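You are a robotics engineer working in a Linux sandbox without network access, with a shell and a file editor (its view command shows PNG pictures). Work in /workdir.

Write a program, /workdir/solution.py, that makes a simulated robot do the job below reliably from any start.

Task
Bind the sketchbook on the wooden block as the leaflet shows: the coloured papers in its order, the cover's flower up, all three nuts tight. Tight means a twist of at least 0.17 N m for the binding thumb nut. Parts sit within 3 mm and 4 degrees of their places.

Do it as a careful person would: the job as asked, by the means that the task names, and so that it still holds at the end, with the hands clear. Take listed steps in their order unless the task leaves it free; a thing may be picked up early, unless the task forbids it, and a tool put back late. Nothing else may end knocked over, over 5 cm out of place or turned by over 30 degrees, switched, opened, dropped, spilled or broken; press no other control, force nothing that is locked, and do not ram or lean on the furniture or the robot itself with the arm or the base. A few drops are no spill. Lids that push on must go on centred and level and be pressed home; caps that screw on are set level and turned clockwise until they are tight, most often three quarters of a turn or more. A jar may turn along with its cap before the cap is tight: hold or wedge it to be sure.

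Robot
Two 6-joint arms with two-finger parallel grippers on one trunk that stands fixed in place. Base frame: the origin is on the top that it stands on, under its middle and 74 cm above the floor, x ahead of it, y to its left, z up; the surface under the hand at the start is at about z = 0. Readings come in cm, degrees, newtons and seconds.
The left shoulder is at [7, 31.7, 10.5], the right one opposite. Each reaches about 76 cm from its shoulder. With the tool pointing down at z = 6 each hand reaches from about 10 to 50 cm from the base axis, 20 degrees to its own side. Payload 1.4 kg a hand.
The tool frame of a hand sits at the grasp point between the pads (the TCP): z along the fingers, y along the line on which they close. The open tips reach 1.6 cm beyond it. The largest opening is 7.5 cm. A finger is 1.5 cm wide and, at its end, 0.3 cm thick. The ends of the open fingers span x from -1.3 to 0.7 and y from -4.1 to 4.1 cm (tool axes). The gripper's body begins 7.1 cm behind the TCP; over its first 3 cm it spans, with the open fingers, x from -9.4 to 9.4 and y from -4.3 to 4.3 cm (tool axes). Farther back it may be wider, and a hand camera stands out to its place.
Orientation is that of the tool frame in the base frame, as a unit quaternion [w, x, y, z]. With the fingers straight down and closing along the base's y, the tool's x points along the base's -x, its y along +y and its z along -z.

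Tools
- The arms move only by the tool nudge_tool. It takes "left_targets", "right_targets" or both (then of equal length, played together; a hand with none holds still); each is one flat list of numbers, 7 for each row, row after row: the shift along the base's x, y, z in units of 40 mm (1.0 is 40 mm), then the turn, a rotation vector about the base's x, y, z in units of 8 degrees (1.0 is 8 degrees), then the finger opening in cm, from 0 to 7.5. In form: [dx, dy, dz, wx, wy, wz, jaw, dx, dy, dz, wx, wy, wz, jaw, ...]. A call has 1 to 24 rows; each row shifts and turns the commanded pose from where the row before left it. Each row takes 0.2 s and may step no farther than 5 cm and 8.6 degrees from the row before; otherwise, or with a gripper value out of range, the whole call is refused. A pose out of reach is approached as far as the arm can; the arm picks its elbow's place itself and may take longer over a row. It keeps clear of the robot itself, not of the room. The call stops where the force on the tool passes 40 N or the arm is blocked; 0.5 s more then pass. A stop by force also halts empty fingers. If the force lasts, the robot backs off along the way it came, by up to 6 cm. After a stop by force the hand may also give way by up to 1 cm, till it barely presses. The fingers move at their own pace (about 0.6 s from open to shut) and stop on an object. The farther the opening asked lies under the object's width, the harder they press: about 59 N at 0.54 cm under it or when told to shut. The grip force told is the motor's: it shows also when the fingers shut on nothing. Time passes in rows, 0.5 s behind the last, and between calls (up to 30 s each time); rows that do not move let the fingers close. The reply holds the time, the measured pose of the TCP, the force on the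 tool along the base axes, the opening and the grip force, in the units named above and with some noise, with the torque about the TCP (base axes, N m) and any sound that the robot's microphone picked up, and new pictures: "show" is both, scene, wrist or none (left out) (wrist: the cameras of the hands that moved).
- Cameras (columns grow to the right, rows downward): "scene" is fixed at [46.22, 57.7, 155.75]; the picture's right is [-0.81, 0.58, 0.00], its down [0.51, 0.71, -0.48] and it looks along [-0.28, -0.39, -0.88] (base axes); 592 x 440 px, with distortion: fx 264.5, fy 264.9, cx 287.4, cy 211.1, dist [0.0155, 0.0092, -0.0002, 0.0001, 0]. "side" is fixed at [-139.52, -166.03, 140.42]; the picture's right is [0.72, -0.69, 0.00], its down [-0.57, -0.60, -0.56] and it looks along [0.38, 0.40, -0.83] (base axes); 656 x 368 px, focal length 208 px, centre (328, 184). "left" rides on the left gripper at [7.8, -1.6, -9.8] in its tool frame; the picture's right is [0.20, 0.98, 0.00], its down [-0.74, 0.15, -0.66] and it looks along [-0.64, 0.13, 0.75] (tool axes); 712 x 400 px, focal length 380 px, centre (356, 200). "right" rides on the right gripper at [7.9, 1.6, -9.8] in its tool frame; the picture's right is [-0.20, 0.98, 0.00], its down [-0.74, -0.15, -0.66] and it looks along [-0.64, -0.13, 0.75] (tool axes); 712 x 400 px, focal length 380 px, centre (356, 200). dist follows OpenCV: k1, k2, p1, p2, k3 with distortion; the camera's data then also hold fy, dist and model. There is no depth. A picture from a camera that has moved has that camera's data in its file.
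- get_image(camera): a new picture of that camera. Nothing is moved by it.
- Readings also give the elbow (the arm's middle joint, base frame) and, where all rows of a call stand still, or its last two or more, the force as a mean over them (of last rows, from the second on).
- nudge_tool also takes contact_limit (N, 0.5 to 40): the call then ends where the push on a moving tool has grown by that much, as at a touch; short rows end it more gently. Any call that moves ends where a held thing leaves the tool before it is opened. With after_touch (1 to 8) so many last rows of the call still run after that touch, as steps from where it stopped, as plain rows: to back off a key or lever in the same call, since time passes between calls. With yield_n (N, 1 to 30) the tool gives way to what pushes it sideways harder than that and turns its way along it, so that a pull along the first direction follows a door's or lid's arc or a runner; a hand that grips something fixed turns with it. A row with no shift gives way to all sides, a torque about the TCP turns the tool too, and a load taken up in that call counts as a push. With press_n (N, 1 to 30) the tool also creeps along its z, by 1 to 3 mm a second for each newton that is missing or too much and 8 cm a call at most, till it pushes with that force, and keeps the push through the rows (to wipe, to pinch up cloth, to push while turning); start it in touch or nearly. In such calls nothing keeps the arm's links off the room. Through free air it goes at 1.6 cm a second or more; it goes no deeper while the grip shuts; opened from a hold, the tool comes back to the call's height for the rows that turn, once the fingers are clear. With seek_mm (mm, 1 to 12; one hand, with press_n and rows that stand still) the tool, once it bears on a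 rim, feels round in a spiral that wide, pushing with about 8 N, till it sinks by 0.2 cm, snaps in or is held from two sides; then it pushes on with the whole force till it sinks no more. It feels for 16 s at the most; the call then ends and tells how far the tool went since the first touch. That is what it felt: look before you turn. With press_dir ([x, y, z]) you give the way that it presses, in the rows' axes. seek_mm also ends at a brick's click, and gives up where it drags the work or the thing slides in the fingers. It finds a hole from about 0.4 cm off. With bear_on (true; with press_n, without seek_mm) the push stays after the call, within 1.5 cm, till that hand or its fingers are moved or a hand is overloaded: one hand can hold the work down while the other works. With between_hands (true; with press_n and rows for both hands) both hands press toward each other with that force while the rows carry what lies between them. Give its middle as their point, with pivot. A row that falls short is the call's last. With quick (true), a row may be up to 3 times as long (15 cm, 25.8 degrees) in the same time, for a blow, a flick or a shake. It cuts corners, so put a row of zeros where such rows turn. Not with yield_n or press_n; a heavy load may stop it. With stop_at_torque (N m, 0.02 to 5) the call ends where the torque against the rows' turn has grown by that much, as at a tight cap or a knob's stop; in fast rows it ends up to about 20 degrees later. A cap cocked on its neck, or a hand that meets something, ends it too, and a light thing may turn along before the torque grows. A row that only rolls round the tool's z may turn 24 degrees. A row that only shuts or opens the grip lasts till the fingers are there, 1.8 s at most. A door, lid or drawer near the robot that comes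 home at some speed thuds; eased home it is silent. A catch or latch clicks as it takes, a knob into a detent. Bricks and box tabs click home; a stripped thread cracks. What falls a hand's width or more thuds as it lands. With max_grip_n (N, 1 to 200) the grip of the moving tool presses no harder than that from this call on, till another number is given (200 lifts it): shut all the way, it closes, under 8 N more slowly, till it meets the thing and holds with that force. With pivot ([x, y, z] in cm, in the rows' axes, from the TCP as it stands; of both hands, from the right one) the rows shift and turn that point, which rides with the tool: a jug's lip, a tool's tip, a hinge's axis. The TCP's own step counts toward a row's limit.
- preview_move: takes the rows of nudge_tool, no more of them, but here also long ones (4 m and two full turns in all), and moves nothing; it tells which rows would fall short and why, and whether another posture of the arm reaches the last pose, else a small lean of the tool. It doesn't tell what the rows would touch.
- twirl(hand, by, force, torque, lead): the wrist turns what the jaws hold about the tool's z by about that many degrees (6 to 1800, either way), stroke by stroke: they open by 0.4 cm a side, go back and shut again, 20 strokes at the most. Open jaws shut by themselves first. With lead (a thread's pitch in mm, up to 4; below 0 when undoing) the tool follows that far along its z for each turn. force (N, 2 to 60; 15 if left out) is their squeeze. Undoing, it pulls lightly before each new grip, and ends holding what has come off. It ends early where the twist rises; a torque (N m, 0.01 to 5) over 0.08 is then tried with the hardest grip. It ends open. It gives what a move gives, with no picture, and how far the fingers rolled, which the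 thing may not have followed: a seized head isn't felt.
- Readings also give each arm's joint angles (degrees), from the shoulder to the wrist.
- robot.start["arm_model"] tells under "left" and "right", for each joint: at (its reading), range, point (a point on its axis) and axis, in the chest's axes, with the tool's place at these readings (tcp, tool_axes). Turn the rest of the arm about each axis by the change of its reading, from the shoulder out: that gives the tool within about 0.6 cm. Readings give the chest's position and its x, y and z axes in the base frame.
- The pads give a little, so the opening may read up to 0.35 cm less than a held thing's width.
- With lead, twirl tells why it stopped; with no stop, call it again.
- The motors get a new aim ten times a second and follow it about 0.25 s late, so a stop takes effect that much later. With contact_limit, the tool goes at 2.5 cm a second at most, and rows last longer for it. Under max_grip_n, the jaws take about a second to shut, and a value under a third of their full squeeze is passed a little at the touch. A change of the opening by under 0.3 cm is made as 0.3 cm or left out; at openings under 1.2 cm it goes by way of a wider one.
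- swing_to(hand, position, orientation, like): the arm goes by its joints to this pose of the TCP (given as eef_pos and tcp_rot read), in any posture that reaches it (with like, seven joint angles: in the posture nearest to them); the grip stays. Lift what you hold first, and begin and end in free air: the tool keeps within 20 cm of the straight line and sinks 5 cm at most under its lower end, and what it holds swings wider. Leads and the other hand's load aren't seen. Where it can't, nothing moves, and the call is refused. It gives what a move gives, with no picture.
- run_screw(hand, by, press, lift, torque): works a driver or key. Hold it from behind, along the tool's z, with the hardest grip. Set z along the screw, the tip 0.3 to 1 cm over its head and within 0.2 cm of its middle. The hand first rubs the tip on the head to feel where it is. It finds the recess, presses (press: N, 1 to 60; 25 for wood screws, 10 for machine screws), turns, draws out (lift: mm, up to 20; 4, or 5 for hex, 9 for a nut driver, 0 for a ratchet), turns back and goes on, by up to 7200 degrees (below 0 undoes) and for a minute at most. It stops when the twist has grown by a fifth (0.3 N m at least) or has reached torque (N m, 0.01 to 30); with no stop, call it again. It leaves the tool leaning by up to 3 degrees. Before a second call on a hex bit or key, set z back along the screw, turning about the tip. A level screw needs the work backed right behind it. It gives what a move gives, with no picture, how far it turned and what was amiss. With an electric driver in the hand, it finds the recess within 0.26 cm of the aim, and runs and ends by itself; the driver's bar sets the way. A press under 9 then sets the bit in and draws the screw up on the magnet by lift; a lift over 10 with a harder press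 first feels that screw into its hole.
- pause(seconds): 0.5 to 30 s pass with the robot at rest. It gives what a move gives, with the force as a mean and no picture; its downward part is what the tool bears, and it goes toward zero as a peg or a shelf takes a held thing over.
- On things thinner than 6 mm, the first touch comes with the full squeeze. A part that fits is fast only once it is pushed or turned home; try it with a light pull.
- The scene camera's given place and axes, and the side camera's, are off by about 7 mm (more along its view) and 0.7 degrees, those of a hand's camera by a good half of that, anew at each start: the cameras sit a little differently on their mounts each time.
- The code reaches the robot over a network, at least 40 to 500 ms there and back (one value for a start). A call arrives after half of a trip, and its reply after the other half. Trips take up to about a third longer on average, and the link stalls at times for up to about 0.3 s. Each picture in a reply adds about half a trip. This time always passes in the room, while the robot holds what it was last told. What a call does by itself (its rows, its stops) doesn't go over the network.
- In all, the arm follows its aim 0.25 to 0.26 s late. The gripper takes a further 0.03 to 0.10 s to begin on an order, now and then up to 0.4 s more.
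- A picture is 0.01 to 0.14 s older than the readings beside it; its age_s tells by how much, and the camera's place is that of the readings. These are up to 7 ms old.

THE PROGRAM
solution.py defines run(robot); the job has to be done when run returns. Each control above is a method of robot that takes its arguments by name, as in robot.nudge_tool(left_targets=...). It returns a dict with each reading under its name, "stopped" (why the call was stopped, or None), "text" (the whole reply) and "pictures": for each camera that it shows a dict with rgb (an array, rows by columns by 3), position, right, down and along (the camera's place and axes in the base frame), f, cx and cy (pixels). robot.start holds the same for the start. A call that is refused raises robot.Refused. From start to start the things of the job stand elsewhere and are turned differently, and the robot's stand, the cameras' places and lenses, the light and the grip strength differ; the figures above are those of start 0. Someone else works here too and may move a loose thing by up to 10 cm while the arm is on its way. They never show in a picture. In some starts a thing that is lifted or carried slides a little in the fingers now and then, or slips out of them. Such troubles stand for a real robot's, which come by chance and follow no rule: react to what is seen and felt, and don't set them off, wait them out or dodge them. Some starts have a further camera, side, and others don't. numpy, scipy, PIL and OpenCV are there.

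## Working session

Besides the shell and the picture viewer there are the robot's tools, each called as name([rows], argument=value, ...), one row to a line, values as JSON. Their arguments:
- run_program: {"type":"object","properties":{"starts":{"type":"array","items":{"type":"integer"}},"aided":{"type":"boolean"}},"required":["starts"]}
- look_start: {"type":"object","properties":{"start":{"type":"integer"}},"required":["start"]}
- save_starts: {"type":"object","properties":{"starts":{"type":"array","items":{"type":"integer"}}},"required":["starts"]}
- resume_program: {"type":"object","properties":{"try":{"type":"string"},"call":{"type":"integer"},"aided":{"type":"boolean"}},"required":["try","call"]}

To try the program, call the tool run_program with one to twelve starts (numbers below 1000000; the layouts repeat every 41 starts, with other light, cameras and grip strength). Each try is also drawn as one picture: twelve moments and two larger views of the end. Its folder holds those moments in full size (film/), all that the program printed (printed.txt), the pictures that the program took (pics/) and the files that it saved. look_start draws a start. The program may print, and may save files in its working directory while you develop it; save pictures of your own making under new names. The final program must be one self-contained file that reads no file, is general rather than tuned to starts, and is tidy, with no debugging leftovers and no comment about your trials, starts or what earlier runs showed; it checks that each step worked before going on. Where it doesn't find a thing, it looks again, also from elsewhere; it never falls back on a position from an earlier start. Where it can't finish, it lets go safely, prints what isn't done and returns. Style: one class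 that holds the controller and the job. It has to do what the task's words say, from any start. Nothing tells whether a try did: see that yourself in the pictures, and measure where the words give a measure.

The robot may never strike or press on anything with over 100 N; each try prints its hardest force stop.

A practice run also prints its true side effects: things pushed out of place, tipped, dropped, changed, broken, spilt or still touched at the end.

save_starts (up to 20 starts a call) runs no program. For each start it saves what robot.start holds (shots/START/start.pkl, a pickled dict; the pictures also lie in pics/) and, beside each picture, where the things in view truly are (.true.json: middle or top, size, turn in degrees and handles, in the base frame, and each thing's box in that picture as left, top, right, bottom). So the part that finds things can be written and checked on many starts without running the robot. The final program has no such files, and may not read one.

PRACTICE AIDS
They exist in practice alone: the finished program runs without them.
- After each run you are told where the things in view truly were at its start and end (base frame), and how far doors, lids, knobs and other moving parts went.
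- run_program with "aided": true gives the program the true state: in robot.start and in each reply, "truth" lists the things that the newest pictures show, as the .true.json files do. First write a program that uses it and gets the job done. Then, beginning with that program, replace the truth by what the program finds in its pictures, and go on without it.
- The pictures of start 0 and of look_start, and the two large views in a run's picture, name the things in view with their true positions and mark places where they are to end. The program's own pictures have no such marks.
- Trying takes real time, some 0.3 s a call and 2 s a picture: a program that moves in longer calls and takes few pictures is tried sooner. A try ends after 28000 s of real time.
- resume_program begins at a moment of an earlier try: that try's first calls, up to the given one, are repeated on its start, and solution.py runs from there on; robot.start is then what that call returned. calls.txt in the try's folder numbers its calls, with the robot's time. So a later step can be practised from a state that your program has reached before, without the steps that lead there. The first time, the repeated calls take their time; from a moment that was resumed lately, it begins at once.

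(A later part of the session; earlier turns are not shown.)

```bash
cd /workdir; sed -n 1,290p src/e_job.py
```

```text
    # What the hands hold.

    def hold_at(self, hand, goal):
        """The TCP's pose that puts what the hand holds at the goal."""
        return goal @ inverse(self.held[hand][1])

    def note_held(self, hand, pose):
        self.held[hand] = (self.held[hand][0], inverse(self.tool(hand)) @ pose)

    def take(self, hand, name):
        self.held[hand] = (name, inverse(self.tool(hand)) @ self.pose_of(name))
        self.held_width[hand] = self.state[hand + "_width"]
        self.poses.pop(name, None)

    def let_go(self, hand, opening, lands=None):
        name = self.held[hand][0]
        self.poses[name] = self.pose_of(name) if lands is None else lands
        del self.held[hand]
        self.jaws(hand, opening)

    def lose(self, hand):
        name = self.held[hand][0]
        self.last_seen[name] = self.pose_of(name)
        del self.held[hand]
        return self.Failed("the %s slipped out of the %s hand" % (name, hand))

    def forget(self, name):
        self.last_seen[name] = self.poses.pop(name)

    # Getting to know the table.

    def survey_left(self):
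        """Finds the board and the loose parts, and calibrates the left arm on the board."""
        self.lift(LEFT, 4, pace=1.5)
        views = []
        for posture in SURVEY[LEFT]:
            self.swing(LEFT, posture)
            views.append(self.look(LEFT))
        if len(self.sightings[LEFT]) < 4:
            raise self.Failed("the left camera did not find the board")
        self.detect(["bar"], views)
        self.detect(NUTS, views)
        self.swing(LEFT, PARKED[LEFT])
        self.prior[RIGHT][:2] = carry(motion(self.model[LEFT][:6]), np.subtract(FOOT[RIGHT], FOOT[LEFT]))[:2]
        self.prior[RIGHT][5] = self.model[LEFT][5]
        self.doubt[RIGHT][:2] = 2.5
        self.model[RIGHT] = self.prior[RIGHT].copy()
        self.covariance[RIGHT] = np.diag(self.doubt[RIGHT] ** 2)

    def survey_right(self):
        """Calibrates the right arm on the board."""
        self.step(RIGHT, np.array([-2.0, 0, 3.0, 0, 0, 0]))
        for posture in SURVEY[RIGHT]:
            self.swing(RIGHT, posture)
            self.look(RIGHT)
        self.swing(RIGHT, PARKED[RIGHT])
        if len(self.sightings[RIGHT]) < 3:
            raise self.Failed("the right camera did not find the board")

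    def candidates(self, name, shape, views, ways, spots):
        """The resting poses that best match the edges in the views, well apart from each other."""
        scene, found = self.scene([name]), []
        spots = spots[distances(scene[1:], spots + [0, 0, 1]) > 0.5]
        visible = [in_sight(view, spots + [0, 0, 1]) for view in views]
        for view, seen in zip(views, visible):
            seen[seen] = ~hidden(scene[1:], view.camera[:3, 3], spots[seen] + [0, 0, 1])
        for way in ways:
            points, directions = outline(shape, carry(inverse(way), [0.0, 0, 40]), 1.5)
            poses = np.tile(way, (len(spots), 1, 1))
            poses[:, :3, 3] += spots
            total = np.zeros(len(spots))
            for view, seen in zip(views, visible):
                score = edge_score(view, poses[seen], points, directions, 4 if name in NUTS else 8)
                total[seen] += np.maximum(score / len(points) - 0.15, 0)
            found += [(total[k], poses[k]) for k in np.argsort(-total)[:300] if total[k] > 0]
        kept = []
        for score, pose in sorted(found, key=lambda option: -option[0]):
            if len(kept) < 8 and all(norm(pose[:2, 3] - other[:2, 3]) > 1.5 for other in kept):
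                kept.append(pose)
        return kept

    def detect(self, names, views):
        """Searches the views for parts of one kind and notes where they are."""
        name, views, fits = names[0], [view for view in views if view.located], []
        if name in NUTS:
            shape, doubt, search, share, points = NUT_FROM_AFAR, spread(0.2, (8, 8, 0.01)), {}, 0.85, 30
        else:
            shape, doubt, search = self.shapes[name], spread(0.5, (5, 5, 3)), {"tries": 1000, "step": 0.5}
            share, points = 0.75, 60
        fresh = [unexplained(view, self.scene()) for view in views]
        for ways, spots in resting_ways(name):
            for pose in self.candidates(name, shape, fresh, ways, spots):
                near = [view for view in views if in_sight(view, pose[None, :3, 3])[0]]
                fit = near and self.sight(near, name, doubt, shape, pose, **search)
                if fit and fit.share > share and fit.matched > points * min(len(views), 3):
                    fits.append(fit)
            if fits and name not in NUTS:
                break
        for fit in sorted(fits, key=lambda fit: -fit.share):
            missing = [name for name in names if name not in self.poses]
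            known = [self.poses[name][:3, 3] for name in NUTS if name in self.poses]
            if missing and (name not in NUTS or all(norm(fit.pose[:3, 3] - other) > 1.5 for other in known)):
                level = name in NUTS and fit.pose[2, 2] > np.cos(12 * DEG)
                self.poses[missing[0]] = shift(*fit.pose[:3, 3]) if level else fit.pose

    def find(self, name):
        """Looks round for a part, beginning where it was last."""
        def remoteness(posture):
            camera = self.true_camera(LEFT, self.model[LEFT], np.array(posture, float))
            local = carry(inverse(camera), self.last_seen.get(name, np.eye(4))[:3, 3] * [1, 1, 0])
            return norm(local[:2] * [1, 1.8]) / max(local[2], 1)

        views = []
        self.jaws(LEFT, WIDEST)
        for posture in sorted(SURVEY[LEFT], key=remoteness):
            if self.clearance(LEFT, np.array([posture], float))[0] > 1:
                self.swing(LEFT, posture)
                views.append(self.look(LEFT))
                if len(views) in (2, 4, 7):
                    self.detect([name], views)
                if name in self.poses:
                    return
        self.detect([name], views)
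        if name not in self.poses:
            raise self.Failed("the %s was not found" % name)

    # Picking things up from above with the left hand.

    def roomiest(self, options, opening, goals=lambda choice: [], **scene):
        """Of (cost, TCP pose, choice) options, the choice that the left hand can come down on with most room."""
        best, chosen = -99, None
        for cost, tool, choice in sorted(options, key=lambda option: option[0]):
            if -cost < best:
                break
            if joint_room(self.solve(LEFT, tool)) < 2:
                continue
            tools = [tool, shift(0, 0, 0.5) @ tool, tool @ shift(0, 0, -2.5), tool @ shift(0, 0, -APPROACH),
                     shift(0, 0, 4) @ tool]
            joints = np.array([self.solve(LEFT, pose) for pose in tools + goals(choice)])
            room = joint_room(joints).min()
            if room > 2:
                free = self.clearance(LEFT, joints[:5], opening, **scene)
                score = min(room - 8, 0) / 4 + 4 * min(free[1:].min() - 0.55, 0) - cost
                if free.min() > 0 and score > best:
                    best, chosen = score, choice
        return chosen

    def choose_grasp(self, name, grasps, goals=(), without=(), extra=()):
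        """The part's pose, turned in its symmetry, and a grasp that can both fetch it and put it at the goals."""
        pose = self.poses[name]
        options = [(cost, pose @ turn(z=flip) @ grasp, (pose @ turn(z=flip), grasp)) for cost, flip, grasp in grasps]
        options = [option for option in options if abs(option[1][2, 1]) < 0.3 or name not in NUTS]
        return self.roomiest(options, LOOSE[name].opening, lambda choice: [goal @ choice[1] for goal in goals],
                             without=(name, *without), extra=extra)

    def grasp(self, name, grasp):
        """Takes a part where it lies; looks twice on the way, as it may have been moved."""
        part = LOOSE[name]
        doubt = spread((0.3, 0.3, 0.1), (0.3, 0.3, 0.01) if name in NUTS else (1, 1, 2))
        self.jaws(LEFT, part.opening)
        self.travel(LEFT, self.poses[name] @ grasp @ shift(0, 0, -APPROACH))
        for back in (2.2, 0):
            fit = self.sight([self.look(LEFT)], name, doubt, tries=1500, step=0.2)
            if fit.share < 0.6 or fit.matched < 12:
                self.forget(name)
                break
            self.poses[name] = fit.pose
            self.line(LEFT, fit.pose @ grasp @ shift(0, 0, -back), pace=0.8, within=0.07 + back / 20)
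        else:
            if part.width - 0.45 < self.jaws(LEFT, 0, max_grip_n=part.force) < part.width + 0.3:
                self.take(LEFT, name)
                self.lift(LEFT, 4)
                return True
            self.forget(name)
            self.jaws(LEFT, part.opening)
        self.back_off(LEFT, 3)
        return False

    def fetch(self, name, goals=()):
        """Takes a part so that it can be put at the goals; one that lies awkwardly is first moved."""
        for _ in range(6):
            if LEFT in self.held:
                return
            if name not in self.poses:
                self.find(name)
            choice = self.choose_grasp(name, LOOSE[name].fitting, goals)
            if choice and choice[0][2, 2] > 0.96:
                self.poses[name] = choice[0]
                self.grasp(name, choice[1])
            else:
                self.set_aside(name)
        if LEFT not in self.held:
            raise self.Failed("the %s could not be picked up" % name)

    def set_aside(self, name):
        """Moves a part to a free place on the board, where it stands upright."""
        choice = self.choose_grasp(name, LOOSE[name].moving)
        if choice is None:
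            self.forget(name)
            raise self.Failed("there is no way to grasp the " + name)
        self.poses[name] = choice[0]
        if self.grasp(name, choice[1]):
            self.put_down()

    def put_down(self):
        name, in_hand = self.held[LEFT]
        part, things, options = LOOSE[name], self.scene([name, "board"]) + board_shape()[1:], []
        room = distances(things, np.array([(x, y, 2) for x, y in SPARE_PLACES]))
        for k in np.argsort(-room)[:4]:
            for lean in part.leans:
                height = part.under * np.cos(lean * DEG) + part.half * abs(np.sin(lean * DEG)) + BOARD_TOP + 0.1
                for yaw in range(-180, 180, 20):
                    level = shift(*SPARE_PLACES[k], 0) @ turn(z=yaw)
                    goal = shift(0, 0, height) @ level @ turn(y=lean)
                    tool = goal @ inverse(in_hand)
                    cost = abs(lean) / 10 + 5 * (1 + tool[2, 2]) + max(10 - room[k], 0) / 2
                    options.append((cost, tool, (goal, shift(0, 0, BOARD_TOP + part.under) @ level)))
        choice = self.roomiest(options, part.opening, without=[name])
        if choice is None:
            raise self.Failed("there is no free place for the " + name)
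        self.travel(LEFT, self.hold_at(LEFT, shift(0, 0, 3) @ choice[0]), pace=2.5)
        self.note_held(LEFT, self.watch_held(0.2, 3))
        self.line(LEFT, self.hold_at(LEFT, shift(0, 0, 0.5) @ choice[0]), pace=0.6)
        self.lift(LEFT, -0.55, pace=0.2)
        self.let_go(LEFT, part.opening, choice[1])
        self.back_off(LEFT, 4)
        fit = self.sight([self.look(LEFT)], name, spread((0.6, 0.6, 0.05), (1, 1, 0.01 if name in NUTS else 4)), tries=3000)
        self.poses[name] = fit.pose
        if fit.share < 0.6:
            self.forget(name)

    def align(self, hand, goal, watch, within, lever=PITCH, rounds=6):
        """Brings what the hand holds to the goal; watch gives the pose at which it is seen."""
        for attempt in range(rounds + 1):
            pose = watch()
            self.note_held(hand, pose)
            rest = gap(pose, goal)
            off = np.abs(rest[:2]).max() + lever * abs(rest[5])
            if off < within and abs(rest[2]) < 0.15 or attempt == rounds or norm(rest[:2]) > 3:
                break
            way = self.way_to(hand, self.hold_at(hand, goal))
            self.step(hand, way * (1 if norm(rest[:3]) > 0.3 else 0.7), pace=0.6)
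        if off > 0.6:
            raise self.Failed("the %s could not be lined up" % self.held[hand][0])

    def slip_on(self, hand, goal, watch, holes_at):
        """Lowers a part over the posts' tips; where it stays on them, it feels round in small circles."""
        tips = carry(self.poses["bar"], [0, 0, POST_TOP])[2]
        self.line(hand, self.hold_at(hand, goal), pace=0.25, corrections=0)
        for radius in (0.2, 0.35, 0):
            pose = watch()
            self.note_held(hand, pose)
            if carry(pose, holes_at)[2] < tips - 0.25:
                return
            if radius:
                angles = np.linspace(0, 2 * np.pi, 11)
                circle = np.vstack([(0, 0), radius * np.c_[np.cos(angles), np.sin(angles)], (0, 0)])
                self.step(hand, gap(pose, goal) * [1, 1, 0, 0, 0, 1])
                self.play(hand, [np.r_[change, 0, 0, 0, 0] for change in np.diff(circle, axis=0)])
        raise self.Failed("the %s did not go over the posts" % self.held[hand][0])

    def sight_widely(self, view, name, doubt, wide, least, shape=None, step=0.2):
        """A part's pose; it is sought more widely where it is not plainly seen at the expected place."""
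        fit = self.sight([view], name, doubt, shape, tries=2000, step=step)
        if fit.share < 0.7:
            wider = self.sight([view], name, wide, shape, tries=10000, step=step)
            fit = wider if wider.share > fit.share + 0.12 else fit
        if fit.share < least:
            raise self.Failed("the %s is not seen where it should be" % name)
        return fit.pose

    def watch_held(self, along, about_):
        """Where the left camera sees the part in the left hand; it may have slid in the fingers."""
        name = self.held[LEFT][0]
        turns = np.array([1, 1, 0.01 if name in NUTS else 1])
        return self.sight_widely(self.look(LEFT), name, spread(along, about_ * turns), spread(0.4, 8 * turns), 0.45)

    def watch_posts(self):
        """Looks down on the block and notes where the posts' tips are."""
        self.travel(LEFT, WATCH @ inverse(MOUNT[LEFT]))
        self.jaws(LEFT, WIDEST)
        view = self.look(LEFT)
        self.poses["bar"] = SEAT
        self.poses["bar"] = self.sight_widely(view, "bar", spread((0.12, 0.12, 0.01), (0.01, 0.01, 0.5)),
                                              spread((0.6, 0.15, 0.01), (0.01, 0.01, 1)), 0.4, TIPS, 0.06)
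        return view

    # The post bar.
```

```bash
cd /workdir; sed -n 290,600p src/e_job.py
```

```text
    def seat_bar(self):
        self.fetch("bar", [SEAT, shift(0, 0, 3) @ SEAT])
        self.travel(LEFT, self.hold_at(LEFT, shift(0, 0, 3) @ SEAT), pace=2.5)
        self.align(LEFT, shift(0, 0, 1.5) @ SEAT, partial(self.watch_held, 0.3, 2), 0.15)
        self.align(LEFT, shift(0, 0, 0.65) @ SEAT, partial(self.watch_held, 0.1, 0.5), 0.06)
        self.lift(LEFT, -0.9, pace=0.15)
        self.let_go(LEFT, LOOSE["bar"].opening, SEAT)
        self.back_off(LEFT, 4)
        fit = self.sight([self.look(LEFT)], "bar", spread(0.2, 2), tries=1500)
        self.poses["bar"] = fit.pose
        rest = gap(SEAT, fit.pose)
        if fit.share < 0.55:
            self.forget("bar")
        if fit.share < 0.55 or norm(rest[:2]) > 0.3 or rest[2] > 0.2 or norm(rest[3:]) > 3 * DEG:
            raise self.Failed("the bar does not sit in its groove")

    def clear_nuts(self):
        """Moves the nuts that the finished stack would put out of reach."""
        for name in NUTS:
            if (name in self.poses and self.choose_grasp(name, LOOSE[name].moving)
                    and not self.choose_grasp(name, LOOSE[name].fitting, without=ORDER, extra=FINISHED)):
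                self.set_aside(name)
                if name not in self.poses:
                    self.find(name)
                    raise self.Failed("the %s was not where it had been" % name)

    # The covers and papers.

    def draw_sheet(self, name):
        """The left hand lifts a sheet out of the rack by its inner top corner."""
        self.poses[name] = slot_pose(*SLOTS[name])
        self.jaws(LEFT, SHEET_OPENING)
        self.travel(LEFT, self.poses[name] @ LEFT_GRASP @ shift(0, 0, -APPROACH))
        fit = self.sight([self.look(LEFT)], name, spread((0.02, 0.05, 0.15), (0.3, 1.5, 0.1)))
        if fit.share < 0.5:
            raise self.Failed("the %s is not in its rack" % name)
        self.poses[name] = fit.pose
        self.line(LEFT, fit.pose @ LEFT_GRASP, pace=1)
        if self.jaws(LEFT, 0, max_grip_n=200) < thickness(name) / 3:
            self.jaws(LEFT, SHEET_OPENING)
            self.back_off(LEFT, APPROACH)
            raise self.Failed("the left hand missed the " + name)
        self.take(LEFT, name)
        foot = carry(fit.pose, [SHEET_WIDTH / 2, 0, 0])
        way = [shift(0, 0, up) @ about(foot, [0, 0, 0, 0, -lean * DEG, 0]) @ fit.pose
               for up, lean in ((0, 0), (1.9, 1), (3.8, 2), (6, 11), (10, 18), (15.5, 30))]
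        self.through(LEFT, [self.hold_at(LEFT, pose) for pose in way], pace=1.2)

    def pass_sheet(self, name):
        """The right hand takes the sheet over by the edge that will overhang the block."""
        self.travel(LEFT, self.hold_at(LEFT, HANDOVER), pace=2.5)
        self.jaws(RIGHT, SHEET_OPENING)
        self.travel(RIGHT, self.pose_of(name) @ SHEET_VIEW, within=1)
        fit = self.sight([self.look(RIGHT)], name, spread(0.6, 3), tries=3000)
        if fit.share < 0.5:
            raise self.Failed("the %s is not seen in the left hand" % name)
        self.note_held(LEFT, fit.pose)
        self.travel(RIGHT, fit.pose @ RIGHT_GRASP @ shift(0, 0, -5))
        self.line(RIGHT, fit.pose @ RIGHT_GRASP, pace=1, within=0.2)
        if self.jaws(RIGHT, 0) < thickness(name) / 3:
            self.jaws(RIGHT, SHEET_OPENING)
            self.back_off(RIGHT, 5)
            raise self.Failed("the right hand missed the " + name)
        self.take(RIGHT, name)
        del self.held[LEFT]
        self.jaws(LEFT, SHEET_OPENING)
        self.back_off(LEFT, 4.5)

    def watch_sheet(self, name, along, about_):
        shape = self.shapes[name] + holes(SHEET_HOLES, thickness(name))
        return self.sight_widely(self.snap(LEFT), name, spread(along, about_), spread(1, 6), 0.45, shape, 0.25)

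    def thread_sheet(self, name, stack):
        """The right hand slips the sheet over the posts while the left camera watches from above."""
        self.watch_posts()
        bar, thick = self.poses["bar"], thickness(name)
        tips = carry(bar, [0, 0, POST_TOP])[2]
        drop = np.clip(tips - 1 - thick - stack, 0.2, 1.2)
        tilt = np.arcsin((1.55 - drop) / (SHEET_WIDTH / 2 + SHEET_HOLES)) / DEG
        closely = partial(self.watch_sheet, name, 0.15, 0.7)

        def over(posts, height, lean=tilt):
            return shift(0, 0, height + thick / 2 - posts[2, 3]) @ posts @ turn(y=lean) @ shift(-SHEET_HOLES, 0, 0)

        self.travel(RIGHT, self.hold_at(RIGHT, over(bar, tips + 3)), pace=2.5)
        self.align(RIGHT, over(bar, tips + 1.2), partial(self.watch_sheet, name, 0.6, 3), 0.3)
        self.align(RIGHT, over(bar, tips + 0.35), closely, 0.07)
        self.slip_on(RIGHT, over(bar, tips - 0.8), closely, [SHEET_HOLES, 0, -thick / 2])
        for height in np.linspace(tips - 0.8, stack + drop, int((tips - 0.8 - stack - drop) / 1.2) + 2)[1:]:
            self.line(RIGHT, self.hold_at(RIGHT, over(SEAT, height)), pace=0.3, corrections=0)
            self.note_held(RIGHT, closely())
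        self.threaded.append(name)
        self.let_go(RIGHT, thick + 0.7, over(SEAT, stack, 0))

    def leave_sheet(self):
        """Draws the right hand out from under the sheet, turning it away from the left arm's foot."""
        tool = self.tool(RIGHT)
        ends = [shift(-2.8, -3.1, 0) @ about(carry(tool, [0, 0, FINGERTIP]), [0, 0, 0, 0, 0, yaw * DEG]) @ tool
                for yaw in (0, 8, 16)]
        free = self.clearance(RIGHT, np.array([self.solve(RIGHT, end) for end in ends]), without=ORDER + ("stack",))
        end = ends[np.argmax(np.minimum(free, 1))]
        self.through(RIGHT, [tool, end, shift(0, -0.5, 4) @ end], pace=0.6)

    def lay_sheet(self, name):
        stack = BLOCK_TOP + sum(thickness(below) for below in ORDER[:ORDER.index(name)])
        if name not in self.threaded:
            if not self.held:
                self.draw_sheet(name)
            if LEFT in self.held:
                self.pass_sheet(name)
            else:
                self.travel(RIGHT, self.hold_at(RIGHT, HANDOVER), pace=2.5)
            self.thread_sheet(name, stack)
            self.leave_sheet()
        self.swing(RIGHT, PARKED[RIGHT])
        pose, top = self.watch_sheet(name, (0.15, 0.15, 0.2), (0.5, 1.5, 0.5)), stack + thickness(name)
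        if carry(pose, [SHEET_HOLES, 0, thickness(name) / 2])[2] > top + 0.5:
            self.poses[name] = pose
            self.tamp(top)
            raise self.Failed("the %s had not slid down" % name)
        del self.poses[name]
        self.poses["stack"] = shift(pose[0, 3], pose[1, 3], (BLOCK_TOP + top) / 2) @ turn(z=heading(pose))
        self.shapes["stack"] = sheet_shape(top - BLOCK_TOP)

    def tamp(self, top):
        """Pushes whatever hangs on the posts down with the shut left fingers."""
        self.jaws(LEFT, 0.3)
        for y in (-PITCH / 2, PITCH / 2):
            above = shift(GROOVE_X, y, STACK_TOP + 2.5) @ pinch(0, 10, 0)
            self.travel(LEFT, above)
            self.lift(LEFT, top - STACK_TOP - 2.7, pace=0.3, contact_limit=10)
            self.line(LEFT, above)
        self.watch_posts()

    # The spine strip.

    def lay_strip(self):
        if "strip" not in self.threaded:
            self.thread_strip()
        fit = self.sight([self.watch_posts()], "strip", spread((0.1, 0.1, 0.15), 0.5))
        if fit.share < 0.6:
            self.threaded.remove("strip")
            self.forget("strip")
            raise self.Failed("the strip does not lie on the cover")
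        self.poses["strip"] = fit.pose

    def thread_strip(self):
        if LEFT not in self.held:
            self.watch_posts()
        bar = self.poses["bar"]
        tips = carry(bar, [0, 0, POST_TOP])[2]

        def over(height):
            return shift(0, 0, height + STRIP_THICK / 2 - bar[2, 3]) @ bar @ turn(y=-4)

        closely = partial(self.watch_held, 0.1, 0.5)
        self.fetch("strip", [over(STACK_TOP), over(tips + 2)])
        self.travel(LEFT, self.hold_at(LEFT, over(tips + 2)), pace=2.5)
        self.align(LEFT, over(tips + 1), partial(self.watch_held, 0.3, 2), 0.2)
        self.align(LEFT, over(tips + 0.3), closely, 0.07)
        self.slip_on(LEFT, over(STACK_TOP + 0.2), closely, [0, 0, -STRIP_THICK / 2])
        self.threaded.append("strip")
        self.let_go(LEFT, 3.2, over(STACK_TOP) @ turn(y=4))
        self.back_off(LEFT, 3)

    # The nuts.

    def start_nut(self, name, post):
        """Sets a nut on a post's tip and gives it a first turn."""
        tip = carry(self.poses["bar"], [0, post, POST_TOP])
        on_tip = shift(*tip) @ shift(0, 0, NUT_HEIGHT / 2) @ turn(z=NUT_START)
        self.fetch(name, [on_tip @ shift(0, 0, 2), on_tip @ turn(z=STROKE_END - NUT_START)])
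        self.travel(LEFT, self.hold_at(LEFT, shift(0, 0, 2) @ on_tip), pace=2.5)
        self.align(LEFT, shift(0, 0, 1) @ on_tip, partial(self.watch_held, 0.15, 1), 0.2, 0)
        self.align(LEFT, shift(0, 0, 0.4) @ on_tip, partial(self.watch_held, 0.08, 0.3), 0.06, 0)
        self.lift(LEFT, -0.8, pace=0.1)
        tool, self.poses[name] = self.tool(LEFT), shift(0, 0, -0.35) @ on_tip
        del self.held[LEFT]
        self.through(LEFT, [about(tip, [0, 0, 0, 0, 0, yaw * DEG]) @ tool
                            for yaw in np.linspace(0, STROKE_END - NUT_START, 14)], press_n=2, press_dir=[0, 0, -1])
        self.jaws(LEFT, NUT_OPENING)
        fit = self.sight([self.look(LEFT)], name, spread(0.15, (2, 2, 0.01)), tries=1500, step=0.12)
        self.poses[name] = fit.pose
        rest = gap(on_tip, fit.pose)
        if fit.share < 0.55 or norm(rest[:2]) > 0.3 or rest[2] > -0.05 or norm(rest[3:5]) > 8 * DEG:
            if fit.share < 0.55:
                self.forget(name)
            raise self.Failed("the %s did not take to its post" % name)

    def on_nut(self, name, yaw):
        """The TCP's pose for turning a nut that sits on its post."""
        return shift(*self.poses[name][:2, 3], STACK_TOP + STRIP_THICK + NUT_HEIGHT / 2 + 0.05) @ turn(z=yaw) @ NUT_GRASP

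    def turn_nut(self, name, start, end, **options):
        """Swings the hand about the nut's axis from one heading to another."""
        yaws = np.linspace(start, end, int(abs(end - start) / 8) + 2)
        return self.through(LEFT, [self.on_nut(name, yaw) for yaw in yaws], **options)

    def hand_yaw(self):
        return heading(self.tool(LEFT) @ inverse(NUT_GRASP))

    def regrip(self, name, force):
        self.jaws(LEFT, NUT_OPENING)
        if norm(gap(self.tool(LEFT), self.on_nut(name, 0))[:3]) > 2:
            self.travel(LEFT, self.on_nut(name, 0) @ shift(0, 0, -2.5))
            self.line(LEFT, self.on_nut(name, 0), pace=0.6, corrections=0)
        self.turn_nut(name, self.hand_yaw(), STROKE_START)
        self.line(LEFT, self.on_nut(name, STROKE_START), within=0.1, corrections=1)
        if self.jaws(LEFT, 0, max_grip_n=force) < 1.9:
            raise self.Failed("the fingers missed the " + name)

    def tighten(self, name):
        for _ in range(18):
            self.regrip(name, LOOSE[name].force)
            if not self.turn_nut(name, STROKE_START, STROKE_END, stop_at_torque=0.12):
                break
        self.jaws(LEFT, NUT_OPENING)
        self.back_off(LEFT, 3)

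    # The whole job.

    def steps(self):
        steps = [("survey", self.survey_left), ("survey", self.survey_right), ("post bar", self.seat_bar),
                 ("clearing the nuts", self.clear_nuts)]
        steps += [(name, partial(self.lay_sheet, name)) for name in ORDER] + [("spine strip", self.lay_strip)]
        for name, post in zip(NUTS, POSTS):
            steps += [(name, partial(self.start_nut, name, post)), ("tightening " + name, partial(self.tighten, name))]
        return steps

    def recover(self):
        """Opens empty fingers and raises a hand that is close to something."""
        for hand in FOOT:
            if hand not in self.held and self.opening[hand] < 0.5:
                self.jaws(hand, self.state[hand + "_width"] + 1)
            if self.clearance(hand, self.joints(hand)[None], load=self.held.get(hand))[0] < 1:
                with suppress(self.Short):
                    self.lift(hand, 3.5)

    def attempt(self, step):
        for tries_left in (3, 2, 1, 0):
            try:
                return step()
            except self.Failed as trouble:
                print("Trouble: %s." % trouble)
                self.recover()
                if not tries_left:
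                    raise

    def withdraw(self):
        """Lowers whatever is still held on to what lies below, and takes the hands away."""
        for hand in (RIGHT, LEFT):
            with suppress(self.Failed, self.robot.Refused):
                if hand in self.held:
                    for _ in range(4):
                        self.lift(hand, -max(self.clearance(hand, self.joints(hand)[None], load=self.held[hand])[0], 0))
                    self.let_go(hand, self.state[hand + "_width"] + 1)
                    self.back_off(hand, 4)
                self.swing(hand, PARKED[hand])

    def work(self):
        steps = self.steps()
        try:
            while steps:
                self.attempt(steps[0][1])
                del steps[0]
        except (self.Failed, self.robot.Refused) as trouble:
            print("Stopped, as %s. Not done: %s." % (trouble, ", ".join(title for title, _ in steps)))
        self.withdraw()


def run(robot):
    Binder(robot).work()
```

```bash
cd /workdir; cat devrun.py devtools.py lg.py; cat f3.py | head -60; cat h3.py; cat c1.py
```

```text
import sys,pickle,time,os,traceback
from devtools import *
class Abort(Exception): pass
class Proxy:
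    cap=2300
    def __init__(s,robot,n=0):
        s.r=robot; s.start=robot.start; s.Refused=robot.Refused; s.n=n; s.truth={}; s.f=open('dev.log','w'); s.upd(robot.start); s.t=0
    def upd(s,r):
        if r.get('truth'): s.last=r['truth']
    def log(s,*a): print('%3d'%s.n,*a,file=s.f,flush=True)
    def __getattr__(s,k):
        fn=getattr(s.r,k)
        def call(**kw):
            try: r=fn(**kw)
            except Exception as e: s.log('REFUSED',k,e); raise
            s.n+=1; s.upd(r); s.t=r.get('t',s.t)
            extra=[l for l in r.get('text','').split('\n') if l and not l.startswith(('t:','left_','right_','chest','head','stops so far','stopped in','left joints allow','right joints allow'))] if k!='get_image' else []
            if r.get('stopped') or extra: s.log('  !!',k,r.get('stopped'),extra)
            if s.t>getattr(s,'cap',2300): raise Abort('time')
            return r
        return call
class Dev(Binder):
    def log(s,*a): s.robot.log(*a)
    def tr(s,name):
        key={'bar':'post bar','strip':'spine strip','block':'binding block'}.get(name,'binding thumb nut' if 'nut' in name else name+' block' if 'paper' in name else name)
        return [t for t in getattr(s.robot,'last',[]) if t['name']==key]
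    def B(s):
        if not hasattr(s,'_B'): t=s.tr('block')[0]['centre']; s._B=np.array([t[0],t[1],0])
        return s._B
    def trs(s,name):
        try: return ' truth '+' '.join('%s y%.0f t%.0f'%(np.array(t['centre'])-s.B(),t['yaw'],t['tilt']) for t in s.tr(name)) if s.tr(name) else ''
        except Exception: return ''
    def snap(s,hand):
        v=super().snap(hand); v.n=s.robot.n; s.keep(v); return v
    def keep(s,v):
        os.makedirs('views',exist_ok=True)
        pickle.dump(dict(view={k:x for k,x in vars(v).items() if k not in('image','distances','rgb','free')},poses={n:s.pose_of(n) for n in list(s.poses)+[h[0] for h in s.held.values()]},model=s.model[v.hand],truth=getattr(s.robot,'last',None),free=np.packbits(v.free)),open('views/%04d.pkl'%v.n,'wb'))
    def locate(s,v):
        c=v.camera; f=super().locate(v); s.log('locate',v.hand,'%.2f %d'%(f.share,f.matched),'' if v.located else 'NO',f6(gap(c,v.camera))); s.keep(v); return f
    def sight(s,views,name,doubt,shape=None,expected=None,**kw):
        if getattr(s,'quiet',0): return super().sight(views,name,doubt,shape,expected,**kw)
        e=s.pose_of(name) if expected is None else expected; f=super().sight(views,name,doubt,shape,expected,**kw); v=views[-1]
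        s.log('sight',name,'%.2f %d'%(f.share,f.matched),'at',f6(gap(np.eye(4),f.pose)),'d',f6(gap(e,f.pose))+s.trs(name)); s.keep(v)
        os.makedirs('ov',exist_ok=True); im=overlay(v,shape or s.shapes[name],f.pose,s.scene([name]),s=2,step=.3); cv2.imwrite('ov/%04d_%s.jpg'%(v.n,name.replace(' ','_')),im); return f
    def detect(s,names,views):
        s.quiet=1; t=time.process_time(); super().detect(names,views); s.quiet=0
        s.log('detect',len(views),'%.0fs'%(time.process_time()-t),[(n,f6(gap(np.eye(4),s.poses[n])) if n in s.poses else None) for n in names],s.trs(names[0]))
    def attempt(s,step):
        def logged():
            try: return step()
            except s.Failed as e:
                s.log('TROUBLE',e); s.nt=getattr(s,'nt',0)+1
                if s.nt>7: raise Abort('troubles')
                raise
        super().attempt(logged); s.mark(getattr(step,'args',[getattr(step,'__name__','')])[0])
    def through(s,h,P,*a,**k):
        r=super().through(h,P,*a,**k); s.log(' through',h,len(P),'err',f6(gap(P[-1],s.tool(h))),s.stat(h),'g',s.state[h+'_gripper_force']); return r
    def stat(s,h): return 'F%s T%s w%.2f'%(np.round(s.state[h+'_contact_force'],0),np.array(s.state[h+'_ft_torque']),s.state[h+'_width'])
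    def line(s,h,pose,*a,**k):
        s.inl=1; r=super().line(h,pose,*a,**k); s.inl=0; s.log(' line',h,pose[:3,3],'err',f6(gap(pose,s.tool(h))),s.stat(h),'room %.0f'%joint_room(s.joints(h))); return r
    def step(s,h,c,*a,**k):
        t=s.tool(h); r=super().step(h,c,*a,**k)
        if not getattr(s,'inl',0): s.log(' step',h,f6(c),'went',f6(gap(t,s.tool(h))),s.stat(h))
        return r
    def route(s,h,g,*a,**k):
        t=time.time(); r=super().route(h,g,*a,**k); s.log(' route',h,len(r)-2,'vias to',g.round(),'%.1fs'%(time.time()-t)); return r
    def jaws(s,h,o,**k):
        r=super().jaws(h,o,**k); s.log(' jaws',h,o,s.stat(h),'g',s.state[h+'_gripper_force']); return r
    def mark(s,tag):
        s.log('MARK',tag,'t',s.robot.t)
        pickle.dump({k:v for k,v in vars(s).items() if k!='robot'},open('state_%d.pkl'%s.robot.n,'wb'))
    @classmethod
    def resume(c,robot,run,n):
        s=c.__new__(c); s.__dict__.update(pickle.load(open('/workdir/runs/%s/state_%d.pkl'%(run,n),'rb'))); s.robot=Proxy(robot,n)
        if 'left_eef_pos' in robot.start: s.state=robot.start
        return s
import job, numpy as np, cv2
from job import *
np.set_printoptions(precision=2,suppress=True,linewidth=170)
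def f6(x): return '[%s | %s]'%(' '.join('%.2f'%v for v in x[:3]),' '.join('%.2f'%v for v in x[3:]/DEG))
def overlay(view,shape,pose=np.eye(4),others=(),s=1,step=.4,im=None,mask=True):
    if im is None:
        im=(255*(view.rgb[:,:,::-1]/255.)**.75).astype(np.uint8)
        if mask: im[view.free==0]=im[view.free==0]*[1,.75,.75]+[0,0,0]
        im=cv2.resize(im,None,fx=s,fy=s,interpolation=cv2.INTER_CUBIC)
    P,D=seen_edges(view,shape,pose,list(others),step)
    if len(P):
        u,n,_=edge_geometry(view,pose,P,D,np.zeros(3)); o,w=nearby_edges(view,u,n,2); g=((np.abs(o)<1)&(w>.2)).any(1)
        for p,k in zip(u,g): cv2.circle(im,(int((p[0]+.5)*s),int((p[1]+.5)*s)),1 if s>1 else 1,(0,255,0) if k else (0,0,255),-1)
    return im
class Fake:
    def __init__(s,start): s.start=start; s.pic=None
    def get_image(s,camera): return {'pictures':{camera:s.pic}}
import pickle,glob
def loadview(run,n):
    d=pickle.load(open('/workdir/runs/%s/views/%04d.pkl'%(run,n),'rb')); v=SimpleNamespace(**d['view'])
    v.rgb=cv2.imread(picfile(run,n))[:,:,::-1].copy()
    v.image=cv2.GaussianBlur(v.rgb.astype(np.float32),(0,0),.6); v.distances=None; v.free=np.unpackbits(d['free']).reshape(400,712); v.poses=d['poses']; v.truth=d['truth']; v.model=d['model']
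    return v

import os
def picfile(run,n):
    R='/workdir/runs/%s/'%run; vs=sorted(int(f[:4]) for f in os.listdir(R+'views'))
    ps=sorted((f for f in os.listdir(R+'pics') if f.endswith('png') and not f.startswith('000')),key=lambda f:int(f.split('_')[0]))
    ps=ps[len(ps)-len(vs):] if len(ps)>len(vs) else ps
    return R+'pics/'+ps[vs.index(n)]
import sys,re
run,a,b=sys.argv[1],int(sys.argv[2]),int(sys.argv[3]); w=int(sys.argv[4]) if len(sys.argv)>4 else 230
for l in open('runs/%s/dev.log'%run):
    try: n=int(l[:4].split()[0])
    except Exception: continue
    l=re.sub(r'''["'](left|right) joints allow[^]]*\]["']''','',l.rstrip())
    if a<=n<=b and not l.endswith('None []'): print(re.sub(r'  +',' ',l)[:w])
import pickle,itertools
from devtools import *
st=pickle.load(open('shots/0/start.pkl','rb'))
def mk(B):
    b=Binder(Fake(st)); 
    for h in FOOT: b.model[h][:3]=np.array(FOOT[h])-[B[0],B[1],0]; b.model[h][12:18]=0
    return b
BS=[mk(B) for B in((41,34),(36,34),(41,39),(36,39))]
def G(x,y,a,flip=False): return shift(x,y,0)@turn(z=a)@axes((0,1,0),(0,0,1),(1,0,0))@turn(z=180*flip)
def hb(h,M,op): B=hand_balls(h,op); return carry(M,B[:,:3]),B[:,3]
def sep(a,b): return (norm(a[0][:,None]-b[0],axis=2)-a[1][:,None]-b[1]).min()
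if __name__=='__main__':
  for b in BS: b.poses['bar']=SEAT
  print('left picks')
  for gx,gy,a in((-4.1,4.5,-30),(-4.3,5.8,-30),(-4.3,5.8,-37),(-4.3,5.8,-45),(-4.6,6.2,-40)):
    out=[]
    for b in BS:
        r=[];c=[]
        for n in SLOTS:
            M=b.poses[n]@G(gx,gy,a); q=b.solve(LEFT,M); r.append(joint_room(q)); c.append(b.clearance(LEFT,q[None],2.4,without=[n])[0] if r[-1]>-90 else -9)
        out.append('%.0f/%.1f'%(min(r),min(c)))
    print((gx,gy,a),out)
  print('right places')
  for flip in(0,1):
   for gy,a in itertools.product((-3,-4.5,-5.8),(15,25,35)):
    out=[]; g=G(-5.0,gy,a,flip)
    for b in BS:
        r=[];c=[]
        for z,tilt in((6.6,6),(8,6),(12,6),(12,0)):
            M=shift(2.7,0,z)@turn(y=tilt)@shift(-4.8,0,0)@g; q=b.solve(RIGHT,M); r.append(joint_room(q)); c.append(b.clearance(RIGHT,q[None],.8,without=['block'])[0] if r[-1]>-90 else -9)
        out.append('%.0f/%.1f'%(min(r),min(c)))
    print(flip,gy,a,out,q.round(),'hands',['%.1f'%sep(hb(RIGHT,g,2.5),hb(LEFT,G(*l),2.)) for l in((-4.1,4.5,-30),(-4.3,5.8,-30),(-4.3,5.8,-37),(-4.3,5.8,-45))])
from f4 import *
import time,sys
L=pickle.load(open('layouts.pkl','rb'))
def desc(r):
    if r is None: return 'NONE'
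    p,g=r; t=p@g; return 'y%.0f w%.0f l%.0f'%(heading(t@inverse(DOWN)),np.degrees(np.arccos(-t[2,2])),np.degrees(np.arctan2(g[0,2],-g[2,2])))
part=int(sys.argv[1])
for st in list(L)[part::2]:
    B,nuts,bar=L[st]; b=mk(B); setq(b,RIGHT,PARKED[RIGHT]); out=[]
    for i,(c,t) in enumerate(nuts): b.poses[NUTS[i]]=shift(*c)@turn(y=-t)
    for c,yaw,t in bar[:1]:
        if t<20:
            b.poses['bar']=shift(*c)@turn(z=yaw-90)@shift(0,0,-2.2)
            r=b.choose_grasp('bar',LOOSE['bar'].fitting,[SEAT,shift(0,0,3)@SEAT]); 
            if r is None or t: out.append('bar%s t%d '%(c,t)+desc(r))
        else:
            for f in (0,180):
                b.poses['bar']=shift(*c)@turn(z=yaw-90+f)@turn(y=96)@shift(0,0,-2.2); out.append('barT '+desc(b.choose_grasp('bar',LOOSE['bar'].moving)))
    b.poses['bar']=SEAT
    for i,(c,t) in enumerate(nuts):
        n=NUTS[i]; r=b.choose_grasp(n,LOOSE[n].fitting,without=ORDER+('strip',),extra=FINISHED)
        if r is None: out.append('%s t%d late:%s early:%s'%(c.round(1),t,desc(b.choose_grasp(n,LOOSE[n].moving,without=ORDER+('strip',),extra=FINISHED)),desc(b.choose_grasp(n,LOOSE[n].moving))))
        elif t: out.append('t%d fit %s'%(t,desc(r)))
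    print(st,B[:2],len(nuts),len(bar),' | '.join(out),flush=True)
from f4 import *
for b in BS:
    setq(b,RIGHT,PARKED[RIGHT]); b.poses['bar']=SEAT
    print('survey',[ '%.1f'%c for c in b.clearance(LEFT,np.array(SURVEY[LEFT]+(PARKED[LEFT],),float))])
    setq(b,LEFT,PARKED[LEFT]); print('  right',['%.1f'%c for c in b.clearance(RIGHT,np.array(SURVEY[RIGHT]+(PARKED[RIGHT],),float))])
    for n in SLOTS:
        q=b.solve(LEFT,b.poses[n]@LEFT_GRASP); q2=b.solve(LEFT,b.poses[n]@LEFT_GRASP@shift(0,0,-APPROACH))
        if n in('pink paper','yellow paper','blue paper'): print('  ',n,q.round(),who(b,LEFT,q,2.6,[n]),'|',who(b,LEFT,q2,2.6,[n]))
    for nm,M in (('watch',WATCH@inverse(MOUNT[LEFT])),('handover',HANDOVER@LEFT_GRASP),('hand back',HANDOVER@LEFT_GRASP@shift(0,0,-4.5)),('strip',STRIP_REST@pinch(-.15,10,-90,-1.3)@shift(0,0,-APPROACH)),('strip',STRIP_REST@pinch(-.15,10,90,1.3)@shift(0,0,-APPROACH)))+tuple(('nut%d'%y,shift(2.7,p,10.6)@turn(z=y)@NUT_GRASP) for p in (-5.2,5.2) for y in (80,-60)):
        q=b.solve(LEFT,M); print('  ',nm,q.round(),who(b,LEFT,q,3.4,['bar','strip']))
```

```bash
cd /workdir; cat f4.py | head -40; cat p4.py | head -40; ls runs | tr '\n' ' '; python3 lg.py 019_start89 0 2000 200 | grep -n -E "TROUBLE|MARK|!!" | head -50
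```

```text
from f3 import *
def setq(b,h,q):
    M=shift(*FOOT[h])@link_frames(q)[6]; x,y,z,w=Rotation.from_matrix(M[:3,:3]).as_quat(); b.state=dict(b.state); b.state[h+'_eef_pos']=M[:3,3]; b.state[h+'_tcp_rot']=[w,x,y,z]
def who(b,h,q,op,without=(),load=None):
    o=RIGHT if h==LEFT else LEFT; c,r=b.balls(h,q[None],op,load); c=c[0]; best=[]
    for n in list(b.poses)+['keep']:
        if n in without: continue
        d=distances(KEEP_OUT if n=='keep' else placed(b.poses[n],b.shapes[n]),c)-r; d[:3]=99; best.append((d.min().round(1),n,int(d.argmin())))
    c2,r2=b.balls(o,b.joints(o)[None],b.opening[o],None); d=norm(c[:,None]-c2[0],axis=2)-r[:,None]-r2; i=np.unravel_index(d.argmin(),d.shape); best.append((d.min().round(1),'arm%d'%i[1],int(i[0])))
    return ' '.join('%s:%.1f(%d)'%(n,d,i) for d,n,i in sorted(best)[:4])
if __name__=='__main__':
  for b in BS:
    b.poses['bar']=SEAT
    # watch pose search
    res=[]
    for cx,cy,cz in itertools.product((0,2,4),(0,2),(33,)):
      for a in range(0,360,10):
        cam=shift(cx,cy,cz)@turn(z=a)@turn(x=180); M=cam@inverse(MOUNT[LEFT]); q=b.solve(LEFT,M)
        if joint_room(q)>5: res.append((cx,cy,a,int(joint_room(q))))
    print([r for r in res if r[1]==0])
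  for gy,a in((-3,25),(-4.5,20),(-4.5,25),(-4.5,35),(-5.8,15)):
    print(gy,a)
    for b in BS[:2]:
        setq(b,LEFT,[45,0,82,85,-40,-90])
        for z,tilt in((6.3,5),(12,5)):
            M=shift(2.7,0,z)@turn(y=tilt)@shift(-4.8,0,0)@G(-5,gy,a); q=b.solve(RIGHT,M); print('  ',z,who(b,RIGHT,q,.8))
from f4 import *
import sys
L=pickle.load(open('layouts.pkl','rb'))
for st in L:
    B,nuts,bar=L[st]
    for c,t in nuts:
        r=np.array(c[:2])+B[:2]-FOOT[LEFT][:2]
        if norm(r)<19: print(st,B,c,t,r,norm(r).round(1))
def own(b,q,op):
    c,r=b.balls(LEFT,q[None],op,None); c=c[0]; n=len(ARM_BALLS); m=len(FOOT_BALLS+UPPER_BALLS)
    d=cdist(c[n:],c[:m])-r[n:,None]-r[:m]; i,j=np.unravel_index(d.argmin(),d.shape); return d.min(),i,j
for B,c in (((41,39),(-22.3,-5.6,.6)),((36,34),(-22.1,-4.6,.9))):
    b=mk(B); setq(b,RIGHT,PARKED[RIGHT]); res=[]
    for yaw in range(-180,180,15):
      for lean in range(-60,61,10):
        for side in (-30,-20,-10,0,10,20,30):
            T=shift(*c)@turn(z=yaw)@turn(x=side)@pinch(-.3,lean); q=b.solve(LEFT,T)
            if joint_room(q)>2:
                o=own(b,q,3.6); res.append((round(o[0],1),yaw,lean,side,o[1],o[2],q.round(),round(b.clearance(LEFT,q[None],3.6)[0],1)))
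    for sd in (0,10,20,30):
        print(B,sd)
        for r in sorted([r for r in res if abs(r[3])==sd],key=lambda r:-r[0])[:4]: print('  ',r)
004_start2 005_start0 006_start2 007_start10 007_start2 007_start4 008_start2 009_start10 009_start2 009_start4 010_start10 011_start2 012_start2 013_start2 014_start2 015_start12 015_start13 015_start14 015_start17 015_start21 015_start24 015_start31 015_start33 015_start38 015_start40 015_start5 015_start8 016_start46 016_start49 016_start53 016_start54 016_start55 016_start56 016_start58 016_start62 016_start65 016_start72 016_start74 016_start79 017_start46 018_start46 018_start53 019_start82 019_start83 019_start84 019_start85 019_start86 019_start87 019_start88 019_start89 019_start90 019_start91 019_start92 019_start93 29: 26 MARK survey_left t 68.0
42: 39 MARK survey_right t 104.1
78: 68 MARK seat_bar t 146.3
79: 68 MARK clear_nuts t 146.3
125:113 MARK back cover t 225.2
170:161 MARK white paper t 309.4
211:204 MARK yellow paper t 388.7
268:261 MARK pink paper t 480.7
288:283 !! nudge_tool None ["left hand out of reach, approached as far as the arm can: row 3 (row 3: the arm can't take that pose from this posture; short by 1.6 cm and 3.0 degrees)", ]
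290:284 !! nudge_tool None ['left hand out of reach, approached as far as the arm can: row 11 (row 11: joint 4 at its end (1 is at the shoulder); short by 0.8 cm and 3.0 degrees)', ]
292:285 !! nudge_tool None ['left hand out of reach, approached as far as the arm can: row 1 (row 1: joint 4 at its end (1 is at the shoulder); short by 0.9 cm and 4.0 degrees)', ]
293:285 TROUBLE the left arm did not get to its place
297:288 !! nudge_tool None ['left hand out of reach, approached as far as the arm can: row 1 (row 1: joint 4 at its end (1 is at the shoulder); short by 1.3 cm and 6.0 degrees)', ]
299:289 !! nudge_tool None ['left hand out of reach, approached as far as the arm can: row 1 (row 1: joint 4 at its end (1 is at the shoulder); short by 1.1 cm and 6.0 degrees)', ]
301:290 !! nudge_tool None ['left hand out of reach, approached as far as the arm can: row 1 (row 1: joint 4 at its end (1 is at the shoulder); short by 1.3 cm and 6.0 degrees)', ]
302:290 TROUBLE the left arm did not get to its place
305:292 !! nudge_tool None ['left hand out of reach, approached as far as the arm can: row 1 (row 1: joint 4 at its end (1 is at the shoulder); short by 1.0 cm and 6.0 degrees)', ]
307:293 !! nudge_tool None ['left hand out of reach, approached as far as the arm can: row 1 (row 1: joint 4 at its end (1 is at the shoulder); short by 1.1 cm and 5.0 degrees)', ]
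309:294 !! nudge_tool None ['left hand out of reach, approached as far as the arm can: row 1 (row 1: joint 4 at its end (1 is at the shoulder); short by 1.4 cm and 6.0 degrees)', ]
310:294 TROUBLE the left arm did not get to its place
313:296 !! nudge_tool None ['left hand out of reach, approached as far as the arm can: row 1 (row 1: joint 4 at its end (1 is at the shoulder); short by 1.3 cm and 6.0 degrees)', ]
315:297 !! nudge_tool None ['left hand out of reach, approached as far as the arm can: row 1 (row 1: joint 4 at its end (1 is at the shoulder); short by 1.7 cm and 6.0 degrees)', ]
317:298 !! nudge_tool None ['left hand out of reach, approached as far as the arm can: row 1 (row 1: joint 4 at its end (1 is at the shoulder); short by 1.3 cm and 6.0 degrees)', ]
318:298 TROUBLE the left arm did not get to its place
327:306 !! nudge_tool None ['left hand out of reach, approached as far as the arm can: row 1 (row 1: joint 4 at its end (1 is at the shoulder); short by 1.3 cm and 6.0 degrees)', ]
329:307 !! nudge_tool None ['left hand out of reach, approached as far as the arm can: row 1 (row 1: joint 4 at its end (1 is at the shoulder); short by 2.1 cm and 6.0 degrees)', ]
331:308 !! nudge_tool None ['left hand out of reach, approached as far as the arm can: row 1 (row 1: joint 4 at its end (1 is at the shoulder); short by 1.1 cm and 6.0 degrees)', ]
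```

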